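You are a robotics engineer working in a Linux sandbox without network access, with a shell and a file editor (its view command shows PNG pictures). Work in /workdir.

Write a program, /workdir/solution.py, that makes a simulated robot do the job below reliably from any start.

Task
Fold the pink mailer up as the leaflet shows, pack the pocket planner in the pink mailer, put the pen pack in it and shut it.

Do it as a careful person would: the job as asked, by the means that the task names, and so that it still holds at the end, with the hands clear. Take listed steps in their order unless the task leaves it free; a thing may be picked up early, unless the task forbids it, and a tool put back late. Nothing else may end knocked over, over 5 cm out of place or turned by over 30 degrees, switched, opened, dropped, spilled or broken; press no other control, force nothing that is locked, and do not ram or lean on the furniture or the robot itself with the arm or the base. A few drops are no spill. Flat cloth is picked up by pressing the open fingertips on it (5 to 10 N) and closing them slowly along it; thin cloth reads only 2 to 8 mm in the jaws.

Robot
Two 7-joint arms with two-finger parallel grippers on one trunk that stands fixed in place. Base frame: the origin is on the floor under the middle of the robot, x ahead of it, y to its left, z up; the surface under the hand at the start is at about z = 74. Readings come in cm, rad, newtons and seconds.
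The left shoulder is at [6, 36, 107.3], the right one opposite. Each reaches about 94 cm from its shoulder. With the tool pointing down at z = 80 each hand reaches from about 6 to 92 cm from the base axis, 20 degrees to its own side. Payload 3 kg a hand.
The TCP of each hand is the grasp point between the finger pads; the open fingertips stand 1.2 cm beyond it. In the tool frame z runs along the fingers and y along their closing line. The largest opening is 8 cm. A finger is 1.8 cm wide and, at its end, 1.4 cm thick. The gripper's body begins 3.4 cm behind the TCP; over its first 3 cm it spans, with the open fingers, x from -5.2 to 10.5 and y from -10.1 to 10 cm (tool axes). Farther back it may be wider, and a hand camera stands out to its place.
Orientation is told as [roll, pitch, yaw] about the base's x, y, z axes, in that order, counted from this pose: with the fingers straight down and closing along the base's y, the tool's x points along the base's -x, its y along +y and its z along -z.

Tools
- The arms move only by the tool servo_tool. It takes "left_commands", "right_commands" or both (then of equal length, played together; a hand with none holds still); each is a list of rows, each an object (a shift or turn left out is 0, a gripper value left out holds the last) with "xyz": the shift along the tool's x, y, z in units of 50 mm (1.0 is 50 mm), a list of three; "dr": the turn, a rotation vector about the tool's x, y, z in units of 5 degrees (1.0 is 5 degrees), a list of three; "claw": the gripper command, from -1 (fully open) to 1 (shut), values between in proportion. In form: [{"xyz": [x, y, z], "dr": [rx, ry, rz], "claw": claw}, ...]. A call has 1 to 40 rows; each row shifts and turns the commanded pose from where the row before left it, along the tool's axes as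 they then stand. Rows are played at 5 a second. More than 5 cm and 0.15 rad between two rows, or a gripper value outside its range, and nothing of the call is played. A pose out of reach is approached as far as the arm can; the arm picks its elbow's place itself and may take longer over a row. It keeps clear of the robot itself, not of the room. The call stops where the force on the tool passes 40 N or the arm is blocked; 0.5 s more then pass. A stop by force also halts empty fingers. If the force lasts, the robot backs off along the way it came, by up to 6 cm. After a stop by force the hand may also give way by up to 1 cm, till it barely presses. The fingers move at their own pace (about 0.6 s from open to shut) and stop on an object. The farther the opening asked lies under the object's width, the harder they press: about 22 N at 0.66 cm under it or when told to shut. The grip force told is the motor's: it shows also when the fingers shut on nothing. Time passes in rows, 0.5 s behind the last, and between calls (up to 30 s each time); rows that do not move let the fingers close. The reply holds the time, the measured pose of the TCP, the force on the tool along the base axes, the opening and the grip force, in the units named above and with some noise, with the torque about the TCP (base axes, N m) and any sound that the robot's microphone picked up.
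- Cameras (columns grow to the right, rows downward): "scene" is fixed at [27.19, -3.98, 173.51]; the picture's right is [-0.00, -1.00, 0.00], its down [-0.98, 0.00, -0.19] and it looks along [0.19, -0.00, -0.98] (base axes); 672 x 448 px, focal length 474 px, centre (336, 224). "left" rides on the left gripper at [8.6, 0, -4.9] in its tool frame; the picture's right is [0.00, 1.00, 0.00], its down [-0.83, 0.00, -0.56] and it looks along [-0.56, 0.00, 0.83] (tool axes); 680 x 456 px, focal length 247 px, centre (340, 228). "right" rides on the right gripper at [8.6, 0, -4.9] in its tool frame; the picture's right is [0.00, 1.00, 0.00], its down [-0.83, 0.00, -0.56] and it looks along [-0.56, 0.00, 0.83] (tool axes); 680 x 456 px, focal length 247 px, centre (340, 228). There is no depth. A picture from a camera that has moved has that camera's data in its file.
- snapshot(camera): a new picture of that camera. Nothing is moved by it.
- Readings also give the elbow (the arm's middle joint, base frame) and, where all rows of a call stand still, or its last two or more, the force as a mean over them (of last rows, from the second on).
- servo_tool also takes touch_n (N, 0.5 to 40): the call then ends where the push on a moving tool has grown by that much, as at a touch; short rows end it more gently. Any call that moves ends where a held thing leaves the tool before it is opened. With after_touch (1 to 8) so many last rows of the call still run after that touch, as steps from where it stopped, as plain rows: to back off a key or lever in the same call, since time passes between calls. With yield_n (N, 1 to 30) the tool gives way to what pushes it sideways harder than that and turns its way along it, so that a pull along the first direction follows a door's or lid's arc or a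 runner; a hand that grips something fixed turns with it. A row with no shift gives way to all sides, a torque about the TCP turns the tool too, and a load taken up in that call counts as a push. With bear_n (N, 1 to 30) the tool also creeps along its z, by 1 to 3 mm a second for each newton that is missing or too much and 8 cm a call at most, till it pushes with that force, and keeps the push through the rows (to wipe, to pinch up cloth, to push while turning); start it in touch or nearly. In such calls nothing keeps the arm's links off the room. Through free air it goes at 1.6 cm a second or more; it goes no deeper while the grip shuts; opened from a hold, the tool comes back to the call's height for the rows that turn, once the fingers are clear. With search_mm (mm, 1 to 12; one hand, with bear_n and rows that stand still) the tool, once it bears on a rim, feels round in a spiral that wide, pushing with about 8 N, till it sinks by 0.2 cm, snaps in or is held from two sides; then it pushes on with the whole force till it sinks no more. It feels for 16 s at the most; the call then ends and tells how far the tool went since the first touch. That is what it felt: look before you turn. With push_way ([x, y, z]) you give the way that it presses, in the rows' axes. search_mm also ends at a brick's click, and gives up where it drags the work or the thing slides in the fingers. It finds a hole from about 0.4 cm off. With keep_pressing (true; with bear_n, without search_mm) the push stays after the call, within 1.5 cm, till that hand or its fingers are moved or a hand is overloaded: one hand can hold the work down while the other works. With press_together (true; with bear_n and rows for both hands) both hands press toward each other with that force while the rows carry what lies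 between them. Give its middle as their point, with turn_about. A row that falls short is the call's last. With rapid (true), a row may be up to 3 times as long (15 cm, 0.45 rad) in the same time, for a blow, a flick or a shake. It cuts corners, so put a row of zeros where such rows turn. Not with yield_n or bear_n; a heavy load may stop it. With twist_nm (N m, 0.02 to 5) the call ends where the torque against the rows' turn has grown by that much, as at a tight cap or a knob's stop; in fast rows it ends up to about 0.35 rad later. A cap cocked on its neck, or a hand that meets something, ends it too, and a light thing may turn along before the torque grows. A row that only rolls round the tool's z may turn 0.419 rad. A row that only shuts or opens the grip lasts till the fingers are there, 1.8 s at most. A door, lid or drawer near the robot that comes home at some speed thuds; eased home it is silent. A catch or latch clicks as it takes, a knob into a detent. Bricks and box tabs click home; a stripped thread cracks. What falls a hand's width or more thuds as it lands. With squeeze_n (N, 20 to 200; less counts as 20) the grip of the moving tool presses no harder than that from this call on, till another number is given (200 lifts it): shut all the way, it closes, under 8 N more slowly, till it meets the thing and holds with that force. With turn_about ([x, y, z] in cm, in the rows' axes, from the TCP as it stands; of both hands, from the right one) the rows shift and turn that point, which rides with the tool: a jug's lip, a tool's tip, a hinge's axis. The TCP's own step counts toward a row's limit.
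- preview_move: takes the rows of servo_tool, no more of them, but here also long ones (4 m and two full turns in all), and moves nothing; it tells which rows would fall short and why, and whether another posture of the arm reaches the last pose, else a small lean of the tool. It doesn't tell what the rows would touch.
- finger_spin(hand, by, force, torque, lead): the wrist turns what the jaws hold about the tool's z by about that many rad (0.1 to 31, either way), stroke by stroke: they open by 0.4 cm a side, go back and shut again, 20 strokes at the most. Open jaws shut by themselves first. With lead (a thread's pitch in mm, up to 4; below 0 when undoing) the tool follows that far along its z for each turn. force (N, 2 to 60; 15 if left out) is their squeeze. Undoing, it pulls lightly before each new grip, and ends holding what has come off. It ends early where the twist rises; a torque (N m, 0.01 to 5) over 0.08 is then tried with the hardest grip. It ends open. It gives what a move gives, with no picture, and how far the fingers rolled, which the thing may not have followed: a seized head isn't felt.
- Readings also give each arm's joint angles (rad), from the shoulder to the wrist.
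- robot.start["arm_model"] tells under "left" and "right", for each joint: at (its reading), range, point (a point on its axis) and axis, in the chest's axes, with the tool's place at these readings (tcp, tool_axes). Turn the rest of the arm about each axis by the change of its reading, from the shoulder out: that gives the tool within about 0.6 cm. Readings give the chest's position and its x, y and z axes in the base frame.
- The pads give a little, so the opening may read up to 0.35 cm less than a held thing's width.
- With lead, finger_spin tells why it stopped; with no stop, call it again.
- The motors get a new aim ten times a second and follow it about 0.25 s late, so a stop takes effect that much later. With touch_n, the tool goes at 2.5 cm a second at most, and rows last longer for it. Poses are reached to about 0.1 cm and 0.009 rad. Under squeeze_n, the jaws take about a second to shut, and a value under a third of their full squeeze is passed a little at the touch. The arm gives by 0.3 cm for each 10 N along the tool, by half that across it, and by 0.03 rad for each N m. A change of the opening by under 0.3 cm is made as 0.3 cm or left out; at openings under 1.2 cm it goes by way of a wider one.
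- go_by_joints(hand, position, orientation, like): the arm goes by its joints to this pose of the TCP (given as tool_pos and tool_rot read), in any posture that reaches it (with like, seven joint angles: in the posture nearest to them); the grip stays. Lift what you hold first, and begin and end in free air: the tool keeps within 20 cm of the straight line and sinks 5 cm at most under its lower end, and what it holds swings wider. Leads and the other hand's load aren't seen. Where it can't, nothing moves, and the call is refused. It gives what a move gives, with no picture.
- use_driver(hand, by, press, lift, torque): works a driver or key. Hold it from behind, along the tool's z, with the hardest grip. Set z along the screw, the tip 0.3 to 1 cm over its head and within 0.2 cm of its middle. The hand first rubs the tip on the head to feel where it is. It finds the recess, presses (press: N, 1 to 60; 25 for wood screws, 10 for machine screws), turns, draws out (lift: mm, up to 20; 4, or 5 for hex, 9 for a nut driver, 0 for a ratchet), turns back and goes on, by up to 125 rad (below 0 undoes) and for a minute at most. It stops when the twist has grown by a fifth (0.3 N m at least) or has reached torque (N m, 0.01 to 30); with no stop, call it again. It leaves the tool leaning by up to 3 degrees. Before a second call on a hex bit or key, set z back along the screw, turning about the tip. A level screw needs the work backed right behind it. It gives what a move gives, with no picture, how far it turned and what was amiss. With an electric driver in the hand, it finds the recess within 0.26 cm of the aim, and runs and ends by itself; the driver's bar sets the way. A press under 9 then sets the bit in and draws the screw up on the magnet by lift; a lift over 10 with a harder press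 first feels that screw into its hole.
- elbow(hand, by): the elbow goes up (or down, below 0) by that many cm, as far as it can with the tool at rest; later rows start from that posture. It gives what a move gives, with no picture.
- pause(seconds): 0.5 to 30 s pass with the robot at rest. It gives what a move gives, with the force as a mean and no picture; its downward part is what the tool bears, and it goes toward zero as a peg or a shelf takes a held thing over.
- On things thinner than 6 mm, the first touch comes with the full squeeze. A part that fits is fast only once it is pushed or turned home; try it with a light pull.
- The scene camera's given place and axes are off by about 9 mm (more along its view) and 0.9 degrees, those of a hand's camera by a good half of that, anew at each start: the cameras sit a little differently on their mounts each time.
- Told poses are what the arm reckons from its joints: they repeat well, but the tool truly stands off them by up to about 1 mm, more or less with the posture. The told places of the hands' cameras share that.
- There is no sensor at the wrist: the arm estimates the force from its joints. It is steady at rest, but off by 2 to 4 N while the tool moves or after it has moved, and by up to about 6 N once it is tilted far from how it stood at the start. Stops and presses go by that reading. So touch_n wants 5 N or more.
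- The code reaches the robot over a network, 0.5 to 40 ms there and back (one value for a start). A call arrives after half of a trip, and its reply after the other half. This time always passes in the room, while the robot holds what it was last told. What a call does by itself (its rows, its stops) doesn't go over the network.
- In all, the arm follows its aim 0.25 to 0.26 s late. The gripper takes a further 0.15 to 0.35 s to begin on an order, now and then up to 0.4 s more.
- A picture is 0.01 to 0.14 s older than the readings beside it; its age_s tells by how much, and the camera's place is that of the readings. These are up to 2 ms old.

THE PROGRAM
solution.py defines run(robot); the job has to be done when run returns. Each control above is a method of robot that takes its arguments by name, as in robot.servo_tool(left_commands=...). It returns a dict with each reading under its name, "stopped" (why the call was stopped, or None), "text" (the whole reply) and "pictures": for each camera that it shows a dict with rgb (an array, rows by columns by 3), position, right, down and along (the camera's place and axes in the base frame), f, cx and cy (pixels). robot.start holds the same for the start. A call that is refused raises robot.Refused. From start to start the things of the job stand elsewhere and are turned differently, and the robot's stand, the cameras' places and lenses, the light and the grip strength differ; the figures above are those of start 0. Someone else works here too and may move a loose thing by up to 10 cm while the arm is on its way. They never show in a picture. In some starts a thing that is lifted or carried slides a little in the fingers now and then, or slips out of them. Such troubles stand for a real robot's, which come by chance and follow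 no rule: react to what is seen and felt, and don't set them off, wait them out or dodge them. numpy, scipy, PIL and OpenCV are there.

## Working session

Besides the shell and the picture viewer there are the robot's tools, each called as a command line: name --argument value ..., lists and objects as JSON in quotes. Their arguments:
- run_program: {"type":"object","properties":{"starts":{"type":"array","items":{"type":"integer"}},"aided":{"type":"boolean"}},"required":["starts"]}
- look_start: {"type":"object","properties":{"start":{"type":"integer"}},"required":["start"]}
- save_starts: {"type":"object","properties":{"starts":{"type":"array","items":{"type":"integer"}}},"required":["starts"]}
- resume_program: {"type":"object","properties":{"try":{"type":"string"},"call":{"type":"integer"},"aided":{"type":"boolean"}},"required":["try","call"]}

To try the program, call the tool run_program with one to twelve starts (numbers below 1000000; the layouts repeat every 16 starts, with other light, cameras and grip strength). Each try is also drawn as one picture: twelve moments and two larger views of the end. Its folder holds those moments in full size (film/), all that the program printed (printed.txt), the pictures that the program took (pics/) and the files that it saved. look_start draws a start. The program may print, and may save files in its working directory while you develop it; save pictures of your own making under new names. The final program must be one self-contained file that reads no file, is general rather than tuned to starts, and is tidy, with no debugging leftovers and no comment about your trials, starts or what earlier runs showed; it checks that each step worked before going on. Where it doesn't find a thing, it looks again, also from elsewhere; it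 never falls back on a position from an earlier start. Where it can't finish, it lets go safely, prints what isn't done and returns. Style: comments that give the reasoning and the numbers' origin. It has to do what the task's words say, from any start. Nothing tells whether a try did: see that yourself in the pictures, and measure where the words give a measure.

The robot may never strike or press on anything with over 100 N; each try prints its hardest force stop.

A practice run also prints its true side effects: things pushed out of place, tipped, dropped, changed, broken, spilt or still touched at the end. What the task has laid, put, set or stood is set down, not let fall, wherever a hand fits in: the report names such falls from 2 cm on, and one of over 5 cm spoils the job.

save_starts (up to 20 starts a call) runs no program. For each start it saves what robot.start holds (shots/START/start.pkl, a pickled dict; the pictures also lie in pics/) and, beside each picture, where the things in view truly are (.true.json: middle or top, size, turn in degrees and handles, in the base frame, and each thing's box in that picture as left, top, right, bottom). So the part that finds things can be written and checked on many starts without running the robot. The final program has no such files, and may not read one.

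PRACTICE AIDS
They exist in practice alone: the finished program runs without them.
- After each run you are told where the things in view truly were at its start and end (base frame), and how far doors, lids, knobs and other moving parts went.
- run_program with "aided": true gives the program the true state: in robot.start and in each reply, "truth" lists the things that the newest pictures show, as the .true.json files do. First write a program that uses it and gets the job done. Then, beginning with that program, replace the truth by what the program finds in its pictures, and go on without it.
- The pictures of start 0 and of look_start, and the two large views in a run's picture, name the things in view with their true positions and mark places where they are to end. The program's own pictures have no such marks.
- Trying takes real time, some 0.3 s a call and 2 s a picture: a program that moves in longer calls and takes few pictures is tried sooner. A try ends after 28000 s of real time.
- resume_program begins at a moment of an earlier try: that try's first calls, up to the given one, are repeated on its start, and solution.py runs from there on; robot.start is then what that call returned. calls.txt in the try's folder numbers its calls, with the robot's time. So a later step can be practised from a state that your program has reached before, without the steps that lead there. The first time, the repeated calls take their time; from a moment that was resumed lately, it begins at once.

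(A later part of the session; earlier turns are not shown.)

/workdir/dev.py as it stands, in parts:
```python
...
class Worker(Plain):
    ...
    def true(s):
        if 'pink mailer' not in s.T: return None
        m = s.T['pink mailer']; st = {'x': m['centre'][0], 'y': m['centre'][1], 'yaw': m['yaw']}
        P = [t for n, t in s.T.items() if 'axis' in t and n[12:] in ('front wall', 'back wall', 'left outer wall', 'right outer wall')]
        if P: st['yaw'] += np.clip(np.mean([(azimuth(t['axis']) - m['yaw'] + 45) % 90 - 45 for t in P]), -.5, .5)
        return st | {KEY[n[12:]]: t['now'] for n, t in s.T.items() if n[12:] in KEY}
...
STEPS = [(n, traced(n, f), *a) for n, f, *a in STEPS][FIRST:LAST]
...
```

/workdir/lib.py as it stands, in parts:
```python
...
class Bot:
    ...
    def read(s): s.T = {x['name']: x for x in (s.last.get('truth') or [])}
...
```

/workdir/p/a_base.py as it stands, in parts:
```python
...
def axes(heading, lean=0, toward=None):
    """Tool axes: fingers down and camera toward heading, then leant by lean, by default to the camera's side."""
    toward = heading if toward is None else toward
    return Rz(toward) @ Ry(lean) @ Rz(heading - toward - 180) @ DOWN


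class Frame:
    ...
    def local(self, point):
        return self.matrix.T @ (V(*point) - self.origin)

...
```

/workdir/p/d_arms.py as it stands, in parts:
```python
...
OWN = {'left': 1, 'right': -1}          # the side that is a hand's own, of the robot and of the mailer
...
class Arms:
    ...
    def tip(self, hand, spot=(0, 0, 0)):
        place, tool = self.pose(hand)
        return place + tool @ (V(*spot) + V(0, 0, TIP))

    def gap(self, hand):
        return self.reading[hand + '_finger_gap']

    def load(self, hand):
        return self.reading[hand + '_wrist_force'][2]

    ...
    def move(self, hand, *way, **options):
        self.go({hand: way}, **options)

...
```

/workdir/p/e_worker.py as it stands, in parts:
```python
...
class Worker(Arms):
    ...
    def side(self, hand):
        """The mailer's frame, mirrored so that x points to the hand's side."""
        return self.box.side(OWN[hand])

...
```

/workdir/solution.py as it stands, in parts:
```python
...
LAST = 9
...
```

```bash
cd /workdir; cat p/f_walls.py
```

```text
# ---------------------------------------------------------------- the flat blank
# A crease springs back by 35 to 55 degrees, more the farther it is bent, and eases while it is held. So every panel is
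# bent well past where it is to stay and kept there for some seconds.
# A finger is 1.8 wide and 1.4 thick, which gives the .9 and .7 in the moves below. The arm gives 1 cm to 25 N.

# The blank is worked with its front wall toward the left hand, and the box with its front away from the robot: each hand
# then has one side to itself, and the lid leans back toward the robot, clear of the leaflet.
FLAT_YAW, WALL_YAW, PACK_YAW = 178, 97, 90
TOE = V(-.9, 0, 0)      # the edge of the fingertips that faces away from the camera


def survey(bot):
    """Sets the cameras right and sees how much room the leaflet and the items' tray leave."""
    bot.park('right')
    bot.depth = free_depth(bot.find_blank())
    for hand in HANDS:
        bot.calibrate(hand)
    tray = np.mean([bot.find_item(item)['y'] for item in (PLANNER, PENS)])
    bot.left = np.clip(tray + 41.5, 18, 22)     # the blank's radius, the tray's, and room for the right hand's camera


def site(bot, room, inward=0):
    """Where to work: 55 cm out suits both arms, if that leaves this much room before the leaflet."""
    return V(min(55, bot.depth - room), bot.left - inward)


def flat_site(bot, yaw, *touched):
    """The blank's frame at the site: its edge 2 cm from the leaflet at least, and the spots that a hand touches 9 cm."""
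    ahead = [MAILER.corners({'x': 0, 'y': 0, 'yaw': yaw})[:, 0].max() + 2] + [(Rz(yaw) @ spot)[0] + 9 for spot in touched]
    return on_table(*site(bot, max(ahead) - (Rz(yaw) @ MIDDLE)[0]), yaw).child(-MIDDLE)


def expect(bot, panel, low, high):
    if not low <= bot.angle(panel) <= high:
        raise Trouble(f'{panel} stands at {bot.angle(panel):.0f} degrees')


def slide_blank(bot, turn):
    """One stroke: the shut hands stand in two opposite notches of the blank, bring it to the site and turn it there."""
    yaw, strokes = bot.state['yaw'], []
    for s in (1, -1):
        notches = V(-14.6 * s, -7.2, 0), V(8.85 * s, 22.7, 0)   # beside a front ear and beside the tuck, 3 mm clear
        for left, right in (notches, notches[::-1]):
            # Beyond these slants of the line between the hands, one arm comes in the other's way.
            slant = wrap(yaw + azimuth(left - right) - 90)
            part = np.clip(slant + turn, -68, 45) - slant
            if -72 <= slant <= 49:
                strokes.append((abs(part) - .05 * abs(slant + part + 10), part, {'left': left, 'right': right}))
    _, part, notch = max(strokes, key=lambda stroke: stroke[0])
    frames = [bot.box] + [flat_site(bot, yaw + angle, *notch.values()) for angle in span(0, part, 5)]
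    heading = {hand: min((0, 180), key=lambda choice: max(twist(hand, frame(notch[hand], axes(choice))) for frame in frames))
               for hand in HANDS}

    def standing(hand, frame, height, out):
        # Upright, a hand reaches 80 cm from its shoulder; leaning back toward it, 8 cm more.
        line = frame.local(SHOULDER[hand]) - notch[hand]
        tool = axes(heading[hand], np.clip(2 * (np.hypot(*line[:2]) - 72), 0, 24), azimuth(line))
        return frame(notch[hand] + out * np.sign(notch[hand]) + V(0, 0, height + np.abs(tool[2, :2]) @ (.9, 1.4)), tool, 0)

    def both(frames, height, out=0):
        return {hand: [standing(hand, frame, height, out) for frame in frames] for hand in HANDS}

    for hand in HANDS:
        bot.travel(hand, both(frames[:1], 12)[hand][0])
    bot.confirm(*HANDS)
    frames[0] = bot.box
    bot.go(both(frames[:1], .8))
    bot.go(both(frames[:1], .12), step=.4)
    bot.go(both(frames[1:], .12), step=.7)
    bot.go(both(frames[-1:], .4, 1), step=.5)
    bot.go(both(frames[-1:], 12, 1))
    bot.state.update(x=frames[-1].origin[0], y=frames[-1].origin[1], yaw=yaw + part)


def lay_out(bot):
    for _ in range(6):
        bot.park('right')
        bot.look('left', panels=['front'] if bot.angle('front') else [])
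        turn = wrap(FLAT_YAW - bot.state['yaw'])
        if abs(turn) < 6 and np.linalg.norm(bot.box.origin - flat_site(bot, FLAT_YAW).origin) < 2.5:
            return
        slide_blank(bot, turn)
    raise Trouble('the blank does not come to the site')


def hold_down(bot, spot, lean, force):
    """The open right hand presses the blank on the table, leaning away from where the left one works."""
    tool, place = axes(90, lean), V(*spot, BOARD + .9 * sin(lean))
    bot.move('right', bot.box(place + V(0, 0, 8), tool, 6), bot.box(place + V(0, 0, .8), tool))
    bot.move('right', bot.box(place - V(0, 0, force / 25), tool), step=.4)


def lift_edge(bot):
    """Gets a finger under the front wall. One finger presses against the cut edge, which is all that friction needs to
    raise it by a centimetre. The hand then swivels, so that the other finger comes under the wall and takes it on."""
    hinge, width, bite, gap = bot.box.child((0, -END, 0)), 5.75, .4, 6.5
    pusher, lifter = TOE - V(0, gap / 2 + .7, 0), TOE + V(0, gap / 2 + .7, -.55)

    def at(finger, angle, radius, up, roll, swivel, lean=-12):
        place = V(-finger[1], -radius * cos(angle), radius * sin(angle) + up)
        return hinge(place, Rz(swivel) @ Ry(-roll) @ axes(-90, lean), gap, finger)

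    bot.move('left', *[at(pusher, 0, width + .6, up, -4, 6) for up in (3, .5)])
    bot.move('left', at(pusher, 0, width + .6, -.1, -4, 6), at(pusher, 0, width - bite, -.05, -4, 6), step=.25)
    bot.move('left', *[at(pusher, 8 * t, width - bite, 0, 5 * t - 4, 6) for t in (.25, .5, .75, 1)])
    # Where the finger has come to tells the edge's true radius, and how far the arm sags under its load.
    reached = hinge.local(bot.tip('left', pusher))
    radius, sag = np.hypot(*reached[1:]) - bite - .08, (width - bite) * sin(8) - reached[2]
    first = np.degrees(.95 / width)
    bot.move('left', *[at(pusher, first, radius, sag, 4, swivel) for swivel in (6, 3, 1, -1)])
    way = []
    for angle in span(first, 55, 2.5):
        fade = np.interp(angle, (30, 50), (1, 0))
        way.append(at(lifter, angle, radius + np.interp(angle, (25, 45), (-.15, .15)), sag * fade, 4 * fade,
                      np.interp(angle, (first, first + 6), (-2, -6)) * fade, np.interp(angle, (20, 55), (-12, 40))))
    bot.move('left', *way, turn=5.2)


def raise_front(bot):
    def behind_wall(first, last):
        return [bot.box((0, -END - 4.8 * cos(a) - HALF * sin(a), HALF + 4.8 * sin(a) - HALF * cos(a)), axes(-90, 40), None, TOE)
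                for a in span(first, last, 5)]

    lay_out(bot)
    if bot.angle('front') > 60:
        return
    bot.travel('left', bot.box((0, -20, 15), axes(-90), 6.5))
    bot.travel('right', bot.box((0, 10, 15), axes(90)))
    bot.confirm('left')
    hold_down(bot, (0, 2.5), 22, 25)
    bot.confirm('left')
    lift_edge(bot)
    bot.move('left', *behind_wall(60, 125))
    bot.pause(3)
    bot.move('left', *behind_wall(120, 65), bot.box((0, -6, 9), axes(-90, 20)), bot.box((0, -14, 16), axes(-90)))
    bot.move('right', bot.shifted('right', 1.5), bot.shifted('right', 8), bot.box((0, 10, 15), axes(90)), step=2)
    bot.park('right')
    bot.state['front'] = 75
    bot.look('left', panels=['front'])
    expect(bot, 'front', 55, 100)


# ---------------------------------------------------------------- holding the mailer by its front wall

def on_wall(side, gap=None, out=0, wall=90, lean=25, height=3.25):
    """The grip on the front wall: off its middle and leaning outward, which leaves the other side to the other hand."""
    tool = axes(0, lean)
    return side.child((5, -END, HALF), Rx(90 - wall))(V(0, 0, height) - out * tool[:, 2], tool, gap)


def check_board(bot, hand):
    if not BOARD - .15 < bot.gap(hand) < BOARD + .2:
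        raise Trouble(f'the {hand} hand does not hold the board')


def pinch(bot, hand):
    bot.move(hand, bot.shifted(hand, gap=0), hold=3)
    check_board(bot, hand)


def let_go(bot):
    hand, bot.holder = bot.holder, None
    bot.move(hand, bot.shifted(hand, gap=2.5), hold=1, loose=True)
    bot.move(hand, bot.shifted(hand, back=6), (bot.side(hand).point((19, -6, 16)), bot.aim[hand][1], None))


def take_hold(bot, hand):
    """This hand grips the front wall, and then the other one lets go of it."""
    if bot.holder == hand:
        return
    bot.look(hand, *[OTHER[hand]] * (not bot.holder), panels=['front', 'back', 'lid'])
    side, wall = bot.side(hand), bot.angle('front')
    bot.travel(hand, on_wall(side, 2.5 if bot.holder else 4, 16, wall), out=True)
    bot.move(hand, on_wall(side, None, 0, wall), step=2.5)
    pinch(bot, hand)
    if bot.holder:
        let_go(bot)
    bot.holder = hand
    bot.move(hand, on_wall(side))
    bot.state['front'] = 90


def carry(bot, place, yaw):
    """The holder slides the mailer to another place."""
    start, (tcp, tool) = bot.box, bot.aim[bot.holder]
    first, goal = V(*[bot.state[key] for key in ('x', 'y', 'yaw')]), V(*place, yaw)
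    goal[2] = first[2] + wrap(yaw - first[2])
    way = []
    for t, up in [(t, .4) for t in span(0, 1, .2)] + [(1, 0)]:
        frame = on_table(*(first + (goal - first) * t))
        way.append((frame.point(start.local(tcp) + V(0, 0, up)), frame.matrix @ start.matrix.T @ tool, None))
    bot.move(bot.holder, *way, step=2.5)
    check_board(bot, bot.holder)
    bot.state.update(zip(('x', 'y', 'yaw'), goal))


def raise_back(bot):
    """The right hand holds the lid down while the left one swings the floor up by the front wall, and on over the back
    wall once the right hand has gone. When the floor comes down again, back wall and lid rise."""
    def swung(back, front, slack, gap=None, out=0):
        # slack keeps the grip a little inside its circle, so that it doesn't drag the lid from under the right hand
        floor = box.child((0, END, HALF), Rx(-back)).child((0, slack - END, -HALF))
        return on_wall(floor, gap, out, front, 13, 2.5)

    def swing(*keys):
        bot.move('left', *[swung(*key) for key in blend(keys, 5)])
        check_board(bot, 'left')

    lay_out(bot)
    front = bot.angle('front')
    bot.travel('right', bot.box((3, 25, 15), axes(90)))
    box = bot.box
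    bot.travel('left', swung(0, front, 0, 4, 8))
    bot.confirm('right')
    box = bot.box
    bot.move('left', swung(0, front, 0))
    pinch(bot, 'left')
    bot.holder = 'left'
    hold_down(bot, (1, 20.7), 20, 22)
    # The front wall folds out as the floor rises, so that the hand stays above the table and within reach.
    swing((0, front, 0), (10, 75, .3), (25, 70, .35), (45, 45, .3), (65, 10, .25), (95, -20, .25))
    bot.move('right', box((1, 21.5, 3.5), axes(90, 20)), box((1, 45, 14), axes(90, 20)))
    swing((95, -20, .25), (115, -10, .3), (137, -5, .35))
    bot.pause(8)
    swing((137, -5, .35), (100, 0, .1), (80, 15, 0), (40, 55, 0), (0, 90, 0))
    bot.state.update(front=90, back=70)
    carry(bot, site(bot, 21, 3), WALL_YAW)
    bot.look('right', panels=['back', 'lid'])
    expect(bot, 'back', 55, 100)


def ready(bot, hand, *panels):
    """Before this hand works on its side: the other one holds the mailer at the site, and it has been looked at."""
    take_hold(bot, OTHER[hand])
    bot.look(hand, panels=['back', 'lid', *panels])
    if np.linalg.norm(bot.box.origin[:2] - site(bot, 21, 3)) > 2 or abs(wrap(bot.state['yaw'] - WALL_YAW)) > 4:
        bot.park(hand)
        carry(bot, site(bot, 21, 3), WALL_YAW)
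        bot.look(hand, panels=['back', 'lid', *panels])
    return bot.side(hand)


# ---------------------------------------------------------------- ears and side walls

def behind_ear(side, end, y, first, last, lean=0, radius=3.7, up=0):
    """Way of the open hand's inner finger against the outer face of an ear (end: -1 front, 1 back) hinged at y.
    The other finger passes outside the box."""
    way = []
    for angle in span(first, last, 7.5):
        along, inward = V(cos(angle), -end * sin(angle), 0), V(-sin(angle), -end * cos(angle), 0)
        clear = HALF + .7 * abs(sin(angle)) + .9 * abs(cos(angle))
        way.append(side(V(EAR_X, y, 2.6 + up) + radius * along - clear * inward, axes(-90, lean), 8, V(0, 4.7, 0)))
    return way


def fold_front_ear(bot, hand):
    ear = 'front ear', OWN[hand]
    side = ready(bot, hand, ear)
    first = max(bot.angle(ear), 0) - 15
    bot.travel(hand, behind_ear(side, -1, -END, first, first, up=10)[0])
    bot.move(hand, *behind_ear(side, -1, -END, first, 160))
    bot.pause(4)
    bot.move(hand, *behind_ear(side, -1, -END, 160, 65), *behind_ear(side, -1, -END, 65, 65, up=7))
    bot.state[ear] = 90
    bot.look(hand, panels=['back', 'lid', ear])
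    expect(bot, ear, 70, 115)


def fold_back_ear(bot, hand):
    """The lid's wing is right above this ear. So the hand first takes the ear between its fingers from the side and turns
    it out from under the wing; then a finger can come behind it from above."""
    def fork(angle, out=0, push=0):
        tool = axes(-.6 * angle, np.interp(angle, (25, 65), (35, 17)))
        along, inward = V(cos(angle), -sin(angle), 0), V(-sin(angle), -cos(angle), 0)
        return side(V(EAR_X, hinge, 3.2) + 3.6 * along + push * inward - out * tool[:, 2], tool, 4)

    ear = 'back ear', OWN[hand]
    side = ready(bot, hand, ear)
    hinge = END + 1     # at the fingers' height, as the back wall still leans out by some 20 degrees
    if bot.angle(ear) < 35:
        bot.travel(hand, fork(0, 12), out=True)
        bot.move(hand, fork(0), *[fork(angle, push=1.85) for angle in (*span(0, 85, 7), *span(80, 50, 7))], fork(45), fork(45, 7))
        bot.move(hand, *behind_ear(side, 1, hinge - .1, 25, 25, 20, 4, up=6), hold=2)
    else:
        bot.travel(hand, behind_ear(side, 1, hinge - .1, 25, 25, 20, 4, up=8)[0], out=True)
    bot.move(hand, *behind_ear(side, 1, hinge - .1, 25, 25, 20, 4), *behind_ear(side, 1, hinge - .3, 30, 160, 20))
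    bot.pause(4)
    bot.move(hand, *behind_ear(side, 1, hinge - .3, 160, 65, 20), *behind_ear(side, 1, hinge - .3, 65, 65, 20, up=7))
    bot.state[ear] = 90
    bot.look(hand, panels=['back', 'lid', ear])
    expect(bot, ear, 70, 115)


def straighten_back(bot, hand):
    """A back wall that leans out would stand in the way of the side walls' ends: it is bent in once more by the lid."""
    side, tool = ready(bot, hand), axes(0, 25)
    bot.travel(hand, side((15, 3, 18), tool, 0))
    bot.move(hand, side((15, 16, 19), tool), side((6, 16, 19), tool))
    bot.move(hand, side((6, 3, 19), tool), step=1.5)
    bot.move(hand, side((6, 12, 19), tool), step=.6)
    bot.move(hand, side((18, 12, 19), tool), side((22, 2, 22), tool))
    bot.state['back'] = 79
    bot.look(hand, panels=['back', 'lid'])
    expect(bot, 'back', 70, 105)


def on_inner(outer, roll, radius):
    """Point on the inner wall's outer face; roll is the sum of the two creases at the side wall's top."""
    def toward(angle):
        return V(cos(angle), 0, sin(angle))

    return V(SIDE, 0, HALF) + WALL * toward(outer) + ROLL * toward(outer + roll / 2) + radius * toward(outer + roll) \
        + HALF * toward(outer + roll - 90)


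def roll_side(bot, hand):
    """The holder tips the mailer so that a finger gets under the side's end. The finger lifts the side up and over the ears.
    Then one finger stays behind the outer wall, and the other one pushes the inner wall down and draws it in."""
    def tipped(angle):
        return side.child((-rest, 0, 0), Ry(-angle)).child((rest, 0, 0))

    def finger(frame, place, lean, gap, edge=1.4):
        return frame(place, axes(-90 + .5 * max(lean - 10, 0), lean, 0), gap, V(0, gap / 2 + edge, 0))

    side, holder, reach = ready(bot, hand), OTHER[hand], 21.07
    rest = SIDE + (HALF if bot.angle(('outer', OWN[holder])) else WALL)     # the crease that the tipped mailer rests on
    tip = np.degrees(7 / (reach + rest))
    end = side.local(tipped(tip).point((reach, 0, 0)))
    bot.travel(hand, finger(side, end + V(2.5, 0, 9), 35, 0), out=True)
    bot.go({holder: [on_wall(tipped(tip).side(-1))], hand: [finger(side, end + V(2.5, 0, 5), 35, 0)]})
    check_board(bot, holder)
    bot.move(hand, finger(side, end + V(1.5, 0, -2.2), 35, 0), finger(side, end + V(-.9, 0, -2.2), 35, 0), step=1)
    keys = blend([(tip, 5, 0), (tip / 2, 25, 8), (0, 50, 20), (0, 75, 35)], 5)
    bot.go({holder: [on_wall(tipped(angle).side(-1)) for angle, _, _ in keys],
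            hand: [finger(tipped(angle), on_inner(outer, roll, 4.4), np.interp(outer, (40, 75), (35, 10)), 0) for angle, outer, roll in keys]})
    bot.move(hand, *[finger(side, on_inner(outer, roll, 4.4), lean, gap)
                     for outer, roll, lean, gap in blend([(75, 35, 10, 0), (90, 50, 0, 6), (90, 90, 0, 7)], 5)])
    if hand == 'right':
        bot.elbow_out(hand)
    way = []
    for down in span(0, 60, 7.5):
        place = on_inner(90, 90 + down, np.interp(down, (0, 30, 60), (3.4, 4.2, 3.7)))
        way.append(finger(side, place, 0, np.interp(down, (0, 45, 60), (7, 10.3 - place[0], 9.8 - place[0])) if down else 7, 0))
    bot.move(hand, *way[:5], step=.5)
    bot.move(hand, *way[5:], step=.5)
    check_board(bot, holder)
    latch_side(bot, hand, side)


def latch_side(bot, hand, side):
    """With the fingers astride the side wall, their shoulders press its top down and their tips pinch the inner wall in,
    till both tabs have clicked into their slots."""
    def at(x, height, gap=None, swivel=0):
        return side((x, 0, height), axes(-90 + swivel), gap)

    def work(*way, **options):
        bot.move(hand, *way, loose=True, **options)

    def bear_down(x, depth):
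        # The top may lie askew. Rocking it under 30 N of load lets its two creases even out, and the fingers sink to depth.
        work(at(x, 2.3, 2.3), at(x, .9), step=.3, hold=10)
        for _ in range(4):
            if side.local(bot.tip(hand))[2] < depth:
                break
            work(*[at(x - .5, .85), at(x + .5, .85, None, 5), at(x - .5, .85), at(x + .5, .85, None, -5)] * 2, at(x, .9), step=.35, hold=8)
        work(at(x, 2.2), step=.4)

    middle, goal = SIDE - ROLL / 2, bot.clicks + 2
    work(at(7.9, 2.8, 3.6), at(7.9, 2.7, 3), at(7.9, 2.6, 2.3), step=.3, hold=1)
    for _ in range(4):
        if bot.clicks < goal:
            bear_down(7.9, 1.8)
            for x, gap, depth in ((8.7, 1, .7), (middle, .5, 1)) * 2:
                if bot.clicks < goal:
                    work(at(middle, 2.2, 1.5), at(x, 2.6, gap), step=.2, hold=3)
                    work(*[at(x, 2.4, gap), at(x, depth)] * 2, step=.5)
            work(at(middle, 2.3))
    work(at(middle, 2.3, 2.3), hold=2)
    bear_down(middle, 1.62)
    bot.move(hand, at(middle, 9))
    bot.travel(hand, side((21, -5, 16), axes(-90)))
    bot.state.update({(panel, OWN[hand]): 90 for panel in ('outer', 'top', 'inner')}, back=89)
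    if bot.clicks < goal:
        raise Trouble('the tabs have not clicked')
```

```bash
cd /workdir; cat p/g_lid.py p/h_run.py; cat dev.py mk.py
```

```text
# ---------------------------------------------------------------- wings and tuck

def on_lid(lid, radius, off=0):
    """Point on the lid, off toward its outer face."""
    return V(0, END - radius * sin(lid) + off * cos(lid), RIM + radius * cos(lid) + off * sin(lid))


def on_tuck(lid, tuck, radius, off=0):
    angle = lid + tuck
    return on_lid(lid, LID) + V(0, off * cos(angle) - radius * sin(angle), radius * cos(angle) + off * sin(angle))


def set_for_packing(bot):
    """The box goes nearer to the tray, where the right hand has room on all sides of it."""
    take_hold(bot, 'left')
    bot.park('right')
    carry(bot, (site(bot, 21)[0], 5), PACK_YAW)
    let_go(bot)


def start_wings(bot):
    """Both hands pinch a wing. While one turns its wing in, the other one keeps the lid from giving way."""
    def at(hand, angle, gap=None, out=0):
        tool = Rz(-angle) @ axes(0, 45)
        return bot.side(hand)(V(WING_X + 3.4 * cos(angle), END - 3.4 * sin(angle), 12.3) - out * tool[:, 2], tool, gap)

    bot.look(*HANDS, panels=['lid', *WINGS])
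    for hand in HANDS:
        bot.travel(hand, at(hand, 0, 4, 10), out=True)
    bot.confirm(*HANDS)
    bot.go({hand: [at(hand, 0)] for hand in HANDS})
    bot.go({hand: [at(hand, 0, 0)] for hand in HANDS}, hold=3)
    for hand, back in zip(HANDS, (45, 60)):     # the left hand makes room for the right one's turn
        check_board(bot, hand)
        bot.move(hand, *[at(hand, angle) for angle in span(0, 110, 7)])
        bot.pause(3)
        bot.move(hand, *[at(hand, angle) for angle in span(110, back, 7)])
    bot.move('left', *[at('left', angle) for angle in span(45, 60, 7)])
    bot.go({hand: [at(hand, 60, 2.5)] for hand in HANDS}, hold=2, loose=True)
    bot.go({hand: [at(hand, 60, 2.5, 6), at(hand, 30, 2.5, 12)] for hand in HANDS})
    bot.state.update({wing: 60 for wing in WINGS})


def crease_wings(bot):
    """Each hand then closes on its wing and the lid's back, and so bends the wing far enough to stay square."""
    def squeezing(angle):
        radius = np.interp(angle, (80, 100, 120), (3.8, 3.2, 3.8))
        front = END - radius * sin(angle) + HALF * cos(angle) + np.interp(angle, (70, 100), (1.4, 0))
        rear = front + 4.2 if angle <= 100 else np.interp(angle, (100, 115), (6.4, 5.55))
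        return V(WING_X + radius * cos(angle) + HALF * sin(angle) + .38, (front + rear) / 2, 11.5), rear - front

    def both(angles, shift=V(0, 0, 0)):
        return {hand: [bot.side(hand)(place + shift, axes(0, 65), gap) for place, gap in map(squeezing, angles)] for hand in HANDS}

    bot.look(*HANDS, panels=['lid', *WINGS])
    away = both([40], V(8, 0, 4))
    for hand in HANDS:
        bot.travel(hand, away[hand][0], out=True)
    bot.confirm(*HANDS)
    bot.go(both([40, *span(45, 100, 7)]))
    bot.go(both(span(103, 120, 3)), loose=True)
    bot.go(both(span(123, 148, 3)), hold=2, loose=True)
    bot.pause(4)
    bot.go(both(span(144, 70, 4)), loose=True)
    bot.go(away)
    bot.state.update({wing: 88 for wing in WINGS})
    bot.look(*HANDS, panels=['lid', 'tuck', *WINGS])
    for wing in WINGS:
        expect(bot, wing, 78, 110)


WINGS = ('wing', 1), ('wing', -1)


def pin(bot):
    """The left hand presses on its side wall with 24 N, leaning out of the lid's way."""
    def at(up, out=0):
        return bot.box((SIDE + .13 + out, 0, RIM + .05 + up), axes(0, 44), 6.2)

    bot.travel('left', at(7, 8), out=True)
    bot.confirm('left')
    bot.move('left', at(.8))
    free, depth = bot.load('left'), .3
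    for _ in range(3):
        bot.move('left', at(-depth), step=.3, hold=3)
        missing = 24 - (bot.load('left') - free)
        if missing < 4:
            break
        depth += min(missing, 18) / 32
    if missing > 12:
        raise Trouble('the left hand has missed the side wall')


def unpin(bot):
    bot.move('left', bot.shifted('left', 2), bot.box((18, 3, 18), axes(0, 44)), step=2.5)


def fold_tuck(bot):
    """The right hand pinches the tuck and turns it in, while it takes the lid back. So the lid stays open for packing."""
    def at(lid, tuck, gap=None, out=0):
        return bot.side('right')(on_tuck(lid, tuck, 2.2 + out) + V(1.5, 0, 0), Rx(lid + tuck) @ axes(0), gap)

    bot.look(*HANDS, panels=['lid', 'tuck'])
    first = bot.angle('lid'), bot.angle('tuck')
    pin(bot)
    bot.travel('right', at(*first, 4, 8), out=True)
    bot.move('right', at(*first))
    pinch(bot, 'right')
    bot.move('right', *[at(*key) for key in blend([first, (-45, 50), (-90, 118)], 5)])
    bot.pause(3)
    bot.move('right', *[at(*key) for key in blend([(-90, 118), (-52, 68)], 5)])
    bot.move('right', at(-52, 68, 3), hold=2, loose=True)
    bot.move('right', at(-52, 68, 3, 9))
    unpin(bot)
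    bot.state.update(lid=-51, tuck=66)
    bot.look(*HANDS, panels=['lid', 'tuck'])
    expect(bot, 'tuck', 50, 85)
    expect(bot, 'lid', -70, -35)


# ---------------------------------------------------------------- packing

def pack(bot, item, grip, place, pitch, roll):
    """The hand is wider than the box. It takes the item near one end, grip from its middle, and holds it in with this
    pitch and roll, so that the item is let go with its lowest corner just above what it is to lie on."""
    def holding(frame, up=0, gap=None, back=0):
        return frame((-grip, 0, .5 * sin(pitch) - .1), axes(180, pitch), gap) if not up else \
            holding(Frame(frame.origin + V(0, 0, up) - back * bot.box.matrix[:, 0], frame.matrix), gap=gap)

    width = item.size[1]
    bot.look('left', panels=['lid'])
    state = bot.find_item(item)
    lying = min((item.frame(state | {'yaw': state['yaw'] + turn}) for turn in (0, 180)), key=lambda frame: twist('right', holding(frame)))
    bot.travel('right', holding(lying, 14, min(8, width + 2.2)))
    bot.move('right', holding(lying, 2), holding(lying), step=2)
    bot.move('right', holding(lying, gap=0), hold=4)
    if abs(bot.gap('right') - width) > .5:
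        raise Trouble(f'the {item.name} is not in the hand')
    bot.move('right', holding(lying, 2), holding(lying, 16), step=2.5)
    inside = bot.box.child(place, Ry(pitch) @ Rx(roll))
    bot.travel('right', holding(inside, 13, back=2), out=True)
    bot.move('right', holding(inside, 6))
    bot.move('right', holding(inside, 2), holding(inside), step=.8)
    bot.move('right', holding(inside, gap=width + .7), hold=4, loose=True)
    bot.move('right', holding(inside, 3), holding(inside, 14, back=2), step=2)


# ---------------------------------------------------------------- shutting

def raise_lid(bot):
    """A finger behind the lid bends it forward, so that it rests leaning a little over the box."""
    def at(lid, up=0):
        place = on_lid(lid, 8.28, HALF) if lid > 0 else on_lid(lid, LID) + V(0, HALF, -np.interp(lid, (-50, 0), (1.2, 2.2)))
        return bot.side('right')(place + V(3, 0, up), axes(-90, np.interp(lid, (-30, -10), (-12, 0))), 0, -TOE)

    bot.look(*HANDS, panels=['lid', 'tuck'])
    first = bot.angle('lid') - 17
    pin(bot)
    bot.travel('right', at(first, 12), out=True)
    bot.move('right', *[at(lid) for lid in span(first, 62, 7.5)])
    bot.pause(3)
    bot.move('right', *[at(lid) for lid in span(62, 10, 7.5)], at(10, 7), bot.side('right')((8, -8, 22), axes(-90)))
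    unpin(bot)
    bot.state['lid'] = 22
    bot.look(*HANDS, panels=['lid', 'tuck'])
    expect(bot, 'lid', 10, 40)


def shut(bot):
    """The right hand comes down astride lid and tuck. Its front finger bends the tuck under and steers it in behind the
    front wall; its rear finger then presses the lid home. The left hand backs the box against the push."""
    def backing(out, up=0):
        return bot.box((2.6, END + HALF + out, 5.1 + up), axes(90, 38), 8, TOE)

    def steering(lid, tuck, up=0):
        place = on_tuck(lid, tuck, np.interp(tuck, (90, 115), (4, 3.2)) if lid < 55 else 3.2, HALF)
        below = (on_lid(lid, 0, HALF) - place) @ V(0, cos(lid), sin(lid))
        tilt = max(4, np.degrees(np.arcsin(min(1, below / gap))) - lid)     # keeps the rear finger above the lid
        return bot.side('right')(place + V(2.5, 0, up), Rx(tilt) @ axes(0), gap, V(0, gap / 2, 0))

    def pressing(lid, radius, up=0):
        tool = Rx(np.interp(lid, (68, 80), (3, 0))) @ axes(0)
        return bot.side('right')(on_lid(lid, radius, HALF) + V(2.5, 0, up), tool, None, V(0, -gap / 2, 0))

    gap, lid, tuck = 5.5, bot.angle('lid'), bot.angle('tuck')
    bot.travel('left', backing(4, 12), out=True)
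    bot.move('left', backing(1.5))
    bot.move('left', backing(0), step=.6)
    bot.travel('right', steering(lid, tuck, 8), out=True)
    bot.move('right', steering(lid, tuck, 2))
    keys = [(lid, tuck - 6), (lid, tuck), (lid + 14, 80), (lid + 18, 90), (45, 105), (52, 117)]
    bot.move('right', *[steering(*key) for key in blend(keys, 4)], hold=2)
    bot.move('right', *[steering(*key) for key in blend([(52, 117), (62, 115), (68, 107)], 2)])
    bot.move('right', pressing(68, 5.5), pressing(72, 8.6), step=1, turn=4.6)
    bot.move('right', *[pressing(angle, 8.6) for angle in span(74, 92, 3)], hold=2)
    bot.pause(5)
    bot.move('right', pressing(90, 8.6, 1), pressing(90, 8.6, 2), pressing(90, 14, 12))
    bot.move('left', backing(2), backing(4, 10))
    bot.state.update(lid=90, tuck=90)
    bot.look(*HANDS, panels=['lid'])
    expect(bot, 'lid', 86, 95)


# ---------------------------------------------------------------- the job

STEPS = [('finding the things', survey), ('raising the front wall', raise_front), ('raising the back wall', raise_back),
         ('folding the left back ear', fold_back_ear, 'left'), ('folding the left front ear', fold_front_ear, 'left'),
         ('folding the right back ear', fold_back_ear, 'right'), ('folding the right front ear', fold_front_ear, 'right'),
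         ('straightening the back wall', straighten_back, 'left'),
         ('folding the left side wall', roll_side, 'left'), ('folding the right side wall', roll_side, 'right'),
         ('setting the box by the tray', set_for_packing),
         ('bending the wings', start_wings), ('creasing the wings', crease_wings), ('folding the tuck', fold_tuck),
         ('packing the pocket planner', pack, PLANNER, 3.8, (0, .45, 3.05), 17, 8),
         ('packing the pen pack', pack, PENS, 3.3, (.3, .8, 3.6), 0, 13.5),
         ('raising the lid', raise_lid), ('shutting the lid', shut)]


def stand_back(bot):
    """Lets go of everything and draws both hands out along their fingers."""
    bot.holder = None
    for hand in HANDS:
        if bot.tip(hand)[2] < TABLE + 23:
            bot.move(hand, bot.shifted(hand, gap=min(8, bot.gap(hand) + 2)), hold=1, loose=True)
            bot.move(hand, bot.shifted(hand, back=7), step=1.5, loose=True)
            bot.move(hand, bot.shifted(hand, up=max(0, TABLE + 25 - bot.tip(hand)[2])), step=2.5, loose=True)


def run(robot):
    bot = Worker(robot)
    for number, (name, step, *arguments) in enumerate(STEPS):
        for _ in range(3):
            try:
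                step(bot, *arguments)
                break
            except Trouble as trouble:
                print(f'Trouble while {name}: {trouble}.')
                stand_back(bot)
        else:
            print('Not done:', ', '.join(left[0] for left in STEPS[number:]) + '.')
            return
    for hand in HANDS:
        bot.park(hand)
    print('The mailer is folded, packed and shut.')


# ---- development hooks
import pickle, time
np.set_printoptions(precision=2, suppress=True, linewidth=200)
KEY = {'front wall': 'front', 'back wall': 'back', 'lid': 'lid', 'tuck flap': 'tuck'}
for _s, _n in ((1, 'right'), (-1, 'left')):
    KEY.update({f'{_n} {a}': (b, _s) for a, b in (('front ear', 'front ear'), ('back ear', 'back ear'), ('outer wall', 'outer'), ('wall top', 'top'), ('inner wall', 'inner'), ('lid wing', 'wing'))})
def short(k): return k[0].upper() if isinstance(k, str) else {'front ear': 'f', 'back ear': 'b', 'outer': 'O', 'top': 'T', 'inner': 'I', 'wing': 'W'}[k[0]] + '+-'[k[1] < 0]
Plain = Worker
class Worker(Plain):
    def __init__(s, robot):
        if 'arm_model' not in robot.start: robot.start['arm_model'] = pickle.load(open('/workdir/shots/1/start.pkl', 'rb'))['arm_model']
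        super().__init__(robot); s.T = {}; s.n = 0; s.note(); s.step = ''; s.was = {}; globals()['BOT'] = s
    def note(s):
        for t in s.reading.get('truth') or []:
            o = s.T.get(t['name']); s.T[t['name']] = t
            if o and t['name'] in ('pocket planner', 'pen pack') and 'packing' not in s.step and np.linalg.norm(V(*o['centre']) - t['centre']) > .5: print('  MOVED', s.n, t['name'], o['centre'], t['centre'])
    def call(s, tool, **a):
        try: super().call(tool, **a)
        except Trouble as e: print('  REFUSED', s.n, e, *[V(*v) if isinstance(v, list) and tool != 'servo_tool' else '' for v in a.values()], V(*s.reading[a.get('hand', 'left') + '_joint angles'])); raise
        s.n += 1; s.note(); r = s.reading
        notes = [l[:130] for l in r['text'].split('\n') if l and not any(k in l.split(':')[0] for k in ('time_s', 'tool_pos', 'tool_rot', 'wrist_force', 'mean force', 'torque', 'finger_gap', 'grip_force', 'joint angles', 'elbow', 'chest', 'joints allow', 'stops so far', 'stopped in'))] if tool != 'snapshot' else []
        if r['stopped'] and not ('left the tool' in r['stopped'] and 'side wall' in s.step): notes.append('STOP ' + r['stopped'][:90])
        if notes: print('  NOTE', s.n, *notes)
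        if VERBOSE and any(v in s.step for v in VERBOSE) and tool == 'servo_tool' and s.T: s.tell()
    def true(s):
        if 'pink mailer' not in s.T: return None
        m = s.T['pink mailer']; st = {'x': m['centre'][0], 'y': m['centre'][1], 'yaw': m['yaw']}
        P = [t for n, t in s.T.items() if 'axis' in t and n[12:] in ('front wall', 'back wall', 'left outer wall', 'right outer wall')]
        if P: st['yaw'] += np.clip(np.mean([(azimuth(t['axis']) - m['yaw'] + 45) % 90 - 45 for t in P]), -.5, .5)
        return st | {KEY[n[12:]]: t['now'] for n, t in s.T.items() if n[12:] in KEY}
    def changes(s):
        t = s.true(); out = ' '.join('%s=%.0f' % (short(k), v) for k, v in t.items() if k in KEY.values() and abs(v - s.was.get(k, 0)) > 2.5)
        s.was.update({k: v for k, v in t.items() if abs(v - s.was.get(k, 0)) > 2.5}); return out
    def tell(s):
        f = lambda v, d=1: '[' + ' '.join('%.*f' % (d, x) for x in v) + ']'; m = s.T['pink mailer']
        print('   #%d' % s.n, *['%s%s F%s g%.2f' % (h[0].upper(), f(s.box.local(s.tip(h))), f(s.box.matrix.T @ s.reading[h + '_wrist_force'], 0), s.gap(h)) for h in HANDS], 'M%s %.0f t%s' % (f(s.box.local(m['centre'])), wrap(m['yaw'] - s.state['yaw']), m['tilt']), s.changes())
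    def view(s, hand):
        v = super().view(hand)
        if s.T: pickle.dump(dict(picture=v.picture | {'rgb': cv2.imencode('.png', v.picture['rgb'])[1]}, clear=np.packbits(v.clear), hand=hand, mount=s.mounts[hand].copy(), truth=s.true(), T=s.T, prior=dict(s.state), step=s.step, n=s.n), open('view%03d.pkl' % s.n, 'wb'))
        v.n = s.n; return v
    def recognise(s, views, panels=()):
        prior = dict(s.state); ok = super().recognise(views, panels); t = s.true()
        if t:
            pickle.dump(dict(views=[v.n for v in views], panels=list(panels), prior=prior, truth=t, step=s.step), open('look%03d.pkl' % s.n, 'wb'))
            e = V(s.state['x'] - t['x'], s.state['y'] - t['y'], wrap(s.state['yaw'] - t['yaw']) / 5); bad = ['%s %.0f/%.0f' % (short(k), s.angle(k), t.get(k, 0)) for k in panels if abs(s.angle(k) - t.get(k, 0)) > 4]
            if not QUIET and (not ok or np.abs(e).max() > .25 or bad): print('  look', s.n, ok, e, *bad)
            if TRUTH: s.state.update({k: t[k] for k in ('x', 'y', 'yaw', *panels) if k in t}); return True
        return ok
def traced(name, step):
    def go(bot, *a):
        bot.step = name; n = bot.n + 1
        try: step(bot, *a)
        finally:
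            print('%s #%d-%d' % (name, n, bot.n), bot.changes() if bot.T else '', *(['depth', bot.depth, bot.left, bot.mounts['left'], bot.mounts['right']] if step is survey else []))
            if step is pack and bot.T: print('  ', *['%s %s %.0f t%s' % (n, bot.box.local(bot.T[n]['centre']), wrap(2 * (bot.T[n]['yaw'] - bot.state['yaw'])) / 2, bot.T[n]['tilt']) for n in ('pocket planner', 'pen pack') if n in bot.T])
            pickle.dump({k: getattr(bot, k) for k in ('state', 'mounts', 'depth', 'left', 'holder', 'aim')}, open('bot%03d.pkl' % bot.n, 'wb'))
    return go
STEPS = [(n, traced(n, f), *a) for n, f, *a in STEPS][FIRST:LAST]
if RESUME:
    _init = Worker.__init__
    def _again(s, robot): _init(s, robot); s.__dict__.update(pickle.load(open(RESUME, 'rb'))); s.n = int(RESUME[-7:-4])
    Worker.__init__ = _again
"""mk.py [final] | mk.py KEY=VALUE ..."""
import sys,glob
s=''.join(open(f).read() for f in sorted(glob.glob('/workdir/p/*.py')))
if sys.argv[1:]!=['final']:
    o=dict(TRUTH=0,QUIET=0,VERBOSE=(),FIRST=0,LAST=None,RESUME=None)
    for a in sys.argv[1:]: k,v=a.split('=',1); o[k]=glob.glob('/workdir/runs/%s*/**/bot%03d.pkl'%(v.split('/')[0],int(v.split('/')[1])),recursive=True)[0] if k=='RESUME' else eval(v)
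    s+='\n'+''.join('%s = %r\n'%kv for kv in o.items())+open('/workdir/dev.py').read()
open('/workdir/solution.py','w').write(s); compile(s,'s','exec'); print(len(s.split('\n')),'lines')
```

```bash
cd /workdir; ls runs | tail -8; cat runs/080*/printed.txt | cut -c1-220 | head -80; python - <<'E'
import pickle,glob
f=sorted(glob.glob('runs/079_start0*/**/view*.pkl',recursive=True))
print(len(f)); d=pickle.load(open(f[-8],'rb'))
for k,v in d['T'].items(): print(k, {a:b for a,b in v.items() if a not in('name','box')})
E
```

```text
075_start1
076_start1
077_start1
078_start0
078_start13
079_start0
079_start13
080_start13
   #219 L[24.0 0.3 15.2] F[0 -1 1] g0.00 R[-4.9 -5.5 3.4] F[-2 1 0] g0.27 M[0.0 0.0 0.3] 0 t1 f-=94 F=88 b-=90 B=78 f+=93 W-=-3 b+=90
   #220 L[24.0 0.3 11.2] F[0 -1 1] g0.00 R[-5.9 -5.4 5.2] F[-1 -0 2] g0.27 M[-0.4 0.1 2.6] 0 t13 F=84 O-=10
   #221 L[20.6 0.3 4.0] F[1 -2 0] g0.00 R[-5.9 -5.4 5.2] F[-2 0 2] g0.27 M[-0.4 0.1 2.5] 0 t13 
   #222 L[10.3 -0.0 10.5] F[0 -1 0] g0.00 R[-5.1 -5.4 3.4] F[-3 0 1] g0.27 M[-0.2 0.1 0.3] 0 t1 F=88 O-=1 B=75 O+=84 I+=6 T+=6
   #223 L[8.8 -0.1 6.7] F[2 -0 1] g6.90 R[-5.0 -5.4 3.3] F[-2 0 -1] g0.27 M[-0.2 0.1 0.2] 0 t1 b+=97 O+=90 I+=20 T+=67
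   #224 L[7.5 -0.0 4.5] F[1 -3 3] g6.15 R[-5.0 -5.4 3.3] F[-1 -0 -1] g0.27 M[-0.2 0.1 0.2] 0 t1 I+=59 T+=60
   #225 L[7.8 -0.1 3.2] F[-0 0 6] g3.60 R[-4.9 -5.3 3.3] F[1 0 -2] g0.27 M[-0.1 0.1 0.2] -0 t0 b+=89 I+=91 T+=56
   #226 L[7.8 -0.1 2.7] F[-1 -3 6] g2.41 R[-4.9 -5.3 3.4] F[3 1 -1] g0.27 M[0.0 0.1 0.2] -0 t1 I+=107 T+=50
   #227 L[7.8 -0.2 1.9] F[-0 3 30] g2.48 R[-4.9 -5.3 3.3] F[3 -0 -3] g0.27 M[-0.1 0.1 0.2] -0 t0 I+=110
   #228 L[7.9 -0.2 1.9] F[-3 -2 3] g2.38 R[-4.9 -5.4 3.4] F[0 -1 -0] g0.27 M[-0.1 0.1 0.2] -0 t0 B=79 f+=89 I+=106 T+=57
   #229 L[7.9 -0.2 1.7] F[-1 -3 26] g2.28 R[-5.0 -5.4 3.3] F[-1 2 -0] g0.27 M[-0.1 0.1 0.2] -0 t0 I+=92 T+=73
   #230 L[7.9 0.0 2.1] F[-1 -3 1] g2.28 R[-4.9 -5.4 3.4] F[-1 3 2] g0.27 M[-0.1 0.1 0.2] -0 t1 I+=97 T+=67
   #231 L[8.7 0.0 2.5] F[-4 -1 -0] g0.99 R[-4.8 -5.3 3.4] F[1 1 2] g0.27 M[0.1 0.1 0.3] -0 t1 I+=116 T+=64
   #232 L[8.6 -0.1 1.7] F[-1 3 28] g0.99 R[-4.9 -5.3 3.3] F[3 2 -1] g0.27 M[0.1 0.1 0.2] -0 t0 B=82 I+=108 T+=72
   #233 L[8.5 0.0 2.5] F[1 1 -1] g0.92 R[-4.9 -5.4 3.4] F[1 0 2] g0.27 M[0.0 0.0 0.4] -0 t1 I+=113 T+=67
   #234 L[8.5 -0.1 1.8] F[1 2 23] g0.92 R[-5.0 -5.4 3.3] F[1 -1 -1] g0.27 M[0.0 0.0 0.2] -0 t0 
   #235 L[8.7 -0.0 2.5] F[-2 0 1] g1.09 R[-4.9 -5.4 3.4] F[2 -0 2] g0.27 M[0.1 -0.0 0.3] -0 t1 
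   #236 L[8.5 -0.1 1.7] F[-4 3 28] g1.05 R[-4.9 -5.3 3.2] F[3 1 -2] g0.27 M[0.0 0.1 0.2] -0 t0 I+=105 T+=75
   #237 L[8.5 -0.0 2.6] F[-0 -1 1] g0.92 R[-4.9 -5.4 3.4] F[-0 -1 2] g0.27 M[0.0 0.0 0.3] -0 t1 
   #238 L[8.5 -0.1 2.0] F[3 8 27] g0.92 R[-5.0 -5.4 3.3] F[-0 -1 -2] g0.27 M[-0.1 0.1 0.2] -0 t0 I+=101 T+=79
   #239 L[8.5 -0.0 2.2] F[-2 -2 1] g0.92 R[-4.9 -5.4 3.4] F[-1 0 1] g0.27 M[0.0 0.1 0.4] 0 t0 
  NOTE 240 heard: click, click
   #240 L[7.8 -0.1 1.6] F[1 1 19] g2.35 R[-5.0 -5.4 3.3] F[-3 -0 -2] g0.27 M[-0.1 0.1 0.2] -0 t0 B=87 I+=93 T+=87
   #241 L[7.9 -0.0 2.2] F[2 -2 -0] g2.35 R[-5.0 -5.4 3.3] F[-2 0 0] g0.27 M[-0.1 0.0 0.2] -0 t0 
   #242 L[8.5 0.0 2.3] F[0 -1 -0] g2.35 R[-5.0 -5.4 3.3] F[-2 0 0] g0.27 M[-0.1 0.0 0.2] -0 t0 
   #243 L[8.5 0.0 2.3] F[-0 -1 -1] g2.35 R[-5.0 -5.4 3.3] F[-2 -0 0] g0.27 M[-0.1 0.0 0.2] -0 t0 
   #244 L[8.4 -0.1 1.6] F[0 2 17] g2.35 R[-5.0 -5.4 3.3] F[-2 -1 -1] g0.27 M[-0.1 0.0 0.2] -0 t0 
   #245 L[8.5 0.0 2.2] F[-0 -2 2] g2.35 R[-5.0 -5.4 3.3] F[-2 1 0] g0.27 M[-0.1 0.0 0.2] -0 t0 
   #246 L[8.5 0.0 9.1] F[-0 -2 -0] g2.35 R[-5.0 -5.4 3.3] F[-2 0 -0] g0.27 M[-0.1 0.0 0.2] -0 t0 
folding the left side wall #216-247 
   #249 L[32.2 5.5 30.0] F[-1 -2 -1] g7.99 R[-5.0 -5.4 3.3] F[-2 2 -1] g0.27 M[-0.1 0.0 0.2] -0 t0 
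  NOTE 252 heard: thud
   #252 L[32.2 5.6 30.0] F[-1 -2 2] g7.99 R[-43.2 15.5 30.0] F[-2 1 -0] g7.99 M[-36.3 13.7 1.5] -94 t12 
The mailer is folded, packed and shut.
60
pink mailer {'centre': [51.4, 5.2, 74.1], 'size': [17.6, 10.8, 0.3], 'yaw': 92.0, 'tilt': 0, 'foot_top_z': [74.0, 74.3]}
pocket planner {'centre': [39.6, -25.6, 75.2], 'size': [10.0, 5.6, 1.7], 'yaw': -89.0, 'tilt': 0, 'foot_top_z': [74.4, 76.1]}
pink mailer inside {'top': [51.0, 5.2, 74.3], 'size': [13.2, 8.1], 'yaw': 92.0}
pen pack {'centre': [49.3, -24.3, 75.2], 'size': [11.0, 4.2, 1.7], 'yaw': -96.0, 'tilt': 0, 'foot_top_z': [74.4, 76.1]}
pink mailer front wall {'centre': [56.8, 5.4, 77.1], 'moves': 'turns', 'axis': [0.04, -1.0, 0.0], 'pivot': [56.8, 5.4, 74.1], 'now': 89.9, 'shut_open': [90.0, 0.0]}
pink mailer left front ear {'centre': [54.7, -3.2, 77.0], 'handles': [[52.9, -3.3, 76.6]], 'moves': 'turns', 'axis': [0.0, 0.0, -1.0], 'pivot': [57.1, -3.1, 77.2], 'now': 89.5, 'shut_open': [90.0, 0.0]}
pink mailer right front ear {'centre': [54.1, 13.8, 77.0], 'handles': [[52.3, 13.7, 76.6]], 'moves': 'turns', 'axis': [0.0, 0.0, 1.0], 'pivot': [56.5, 13.9, 77.2], 'now': 89.5, 'shut_open': [90.0, 0.0]}
pink mailer left outer wall {'centre': [51.7, -3.7, 77.1], 'moves': 'turns', 'axis': [-1.0, -0.04, 0.0], 'pivot': [51.7, -3.6, 74.1], 'now': 89.5, 'shut_open': [90.0, 0.0]}
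pink mailer right outer wall {'centre': [51.1, 14.0, 77.1], 'moves': 'turns', 'axis': [1.0, 0.04, 0.0], 'pivot': [51.1, 14.0, 74.1], 'now': 89.5, 'shut_open': [90.0, 0.0]}
pink mailer left wall top {'centre': [51.7, -3.3, 80.1], 'moves': 'turns', 'axis': [-1.0, -0.04, 0.0], 'pivot': [51.7, -3.7, 80.0], 'now': 87.2, 'shut_open': [90.0, 0.0]}
mailer leaflet {'centre': [83.9, 8.0, 87.3], 'size': [42.0, 19.3, 26.5], 'yaw': -87.0, 'tilt': 0, 'foot_top_z': [74.0, 100.5]}
pink mailer right wall top {'centre': [51.1, 13.7, 80.1], 'moves': 'turns', 'axis': [1.0, 0.04, 0.0], 'pivot': [51.1, 14.1, 80.0], 'now': 88.1, 'shut_open': [90.0, 0.0]}
pink mailer back wall {'centre': [46.0, 5.0, 77.1], 'moves': 'turns', 'axis': [-0.04, 1.0, 0.0], 'pivot': [46.0, 5.0, 74.1], 'now': 89.6, 'shut_open': [90.0, 0.0]}
order tray {'centre': [44.3, -24.0, 74.5], 'size': [17.0, 23.0, 1.0], 'yaw': -93.0, 'tilt': 0, 'foot_top_z': [74.0, 75.0]}
pink mailer left inner wall {'centre': [51.7, -3.0, 77.2], 'handles': [[51.7, -2.9, 75.1]], 'moves': 'turns', 'axis': [-1.0, -0.04, 0.0], 'pivot': [51.7, -3.0, 80.1], 'now': 92.1, 'shut_open': [90.0, 0.0]}
pink mailer left back ear {'centre': [48.7, -3.4, 77.0], 'handles': [[50.5, -3.4, 76.6]], 'moves': 'turns', 'axis': [-0.01, 0.0, 1.0], 'pivot': [46.3, -3.5, 77.2], 'now': 89.5, 'shut_open': [90.0, 0.0]}
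pink mailer right back ear {'centre': [48.1, 13.6, 77.0], 'handles': [[49.9, 13.7, 76.6]], 'moves': 'turns', 'axis': [0.01, 0.0, -1.0], 'pivot': [45.7, 13.5, 77.2], 'now': 89.5, 'shut_open': [90.0, 0.0]}
pink mailer right inner wall {'centre': [51.1, 13.3, 77.2], 'handles': [[51.1, 13.3, 75.0]], 'moves': 'turns', 'axis': [1.0, 0.04, 0.0], 'pivot': [51.1, 13.4, 80.1], 'now': 91.2, 'shut_open': [90.0, 0.0]}
pink mailer lid {'centre': [41.9, 4.8, 83.3], 'moves': 'turns', 'axis': [-0.04, 1.0, 0.0], 'pivot': [46.0, 5.0, 80.0], 'now': -51.1, 'shut_open': [90.0, 0.0]}
pink mailer right lid wing {'centre': [42.9, 12.6, 85.0], 'handles': [[43.3, 12.7, 87.3]], 'moves': 'turns', 'axis': [0.78, 0.03, -0.62], 'pivot': [41.7, 12.5, 83.2], 'now': 88.3, 'shut_open': [90.0, 0.0]}
pink mailer left lid wing {'centre': [43.4, -3.0, 85.0], 'handles': [[43.9, -3.2, 87.3]], 'moves': 'turns', 'axis': [-0.78, -0.03, 0.62], 'pivot': [42.3, -2.9, 83.2], 'now': 83.9, 'shut_open': [90.0, 0.0]}
pink mailer tuck flap {'centre': [38.5, 4.7, 89.1], 'handles': [[38.9, 4.7, 90.8]], 'moves': 'turns', 'axis': [-0.04, 1.0, 0.0], 'pivot': [37.8, 4.7, 86.6], 'now': 66.5, 'shut_open': [90.0, 0.0]}
```

```bash
cd /workdir; python - <<'E'
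import re
s=open('mk.py').read()
s=s.replace("RESUME=None)","RESUME=None,EXP=None)").replace("open('/workdir/dev.py').read()","open('/workdir/dev.py').read()+(open('/workdir/'+o['EXP']).read() if o['EXP'] else '')")
open('mk.py','w').write(s)
d=open('dev.py').read()
d+='''if LAST:
    _run = run
    def run(robot):
        def once(bot, *a): raise SystemError('end')
        STEPS.append(('end', once))
        try: _run(robot)
        except SystemError: pass
'''
open('dev.py','w').write(d)
E
cat > x1.py <<'E'
def latch_side(bot, hand, side):
    def at(x, height, gap=None, swivel=0): return side((x, 0, height), axes(-90 + swivel), gap)
    def work(tag, *way, **o):
        c = bot.clicks; bot.move(hand, *way, loose=True, **o); t = bot.true(); p = side.local(bot.tip(hand)); F = side.matrix.T @ bot.reading[hand + '_wrist_force']; s = OWN[hand]
        print('%s x%.2f z%.2f F%.0f,%.0f g%.1f O%.0f T%.0f I%.0f B%.0f m%.2f' % (tag, p[0], p[2], F[0], F[2], bot.gap(hand), t['outer', s], t['top', s], t['inner', s], t['back'], side.local(bot.T['pink mailer']['centre'])[0]), 'STOP' * bool(bot.reading['stopped']))
    work('a', at(7.9, 2.8, 3.6), at(7.9, 2.7, 3), at(7.9, 2.6, 2.3), step=.3, hold=1)
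    work('b', at(8.3, 2.3, 3.0), step=.3)
    work('c', at(8.3, .9), step=.3, hold=2)
    for x in (8.0, 7.7, 7.4): work('in', at(x, .8), step=.15, hold=2)
    for g in (2.4, 1.8): work('g', at(7.4 + (3 - g) / 2, .7, g), step=.15, hold=3)
    for x, g in ((8.2, 1.5), (8.35, 1.2), (8.45, 1.0)): work('g', at(x, .6, g), step=.15, hold=3)
    work('hold', at(8.45, .5), hold=10)
    work('up', at(8.45, 2.3), step=.3)
    raise SystemError
E
python mk.py TRUTH=1 QUIET=1 FIRST=8 LAST=9 RESUME=079_start13/215 "EXP='x1.py'"
```

```text
1344 lines
```

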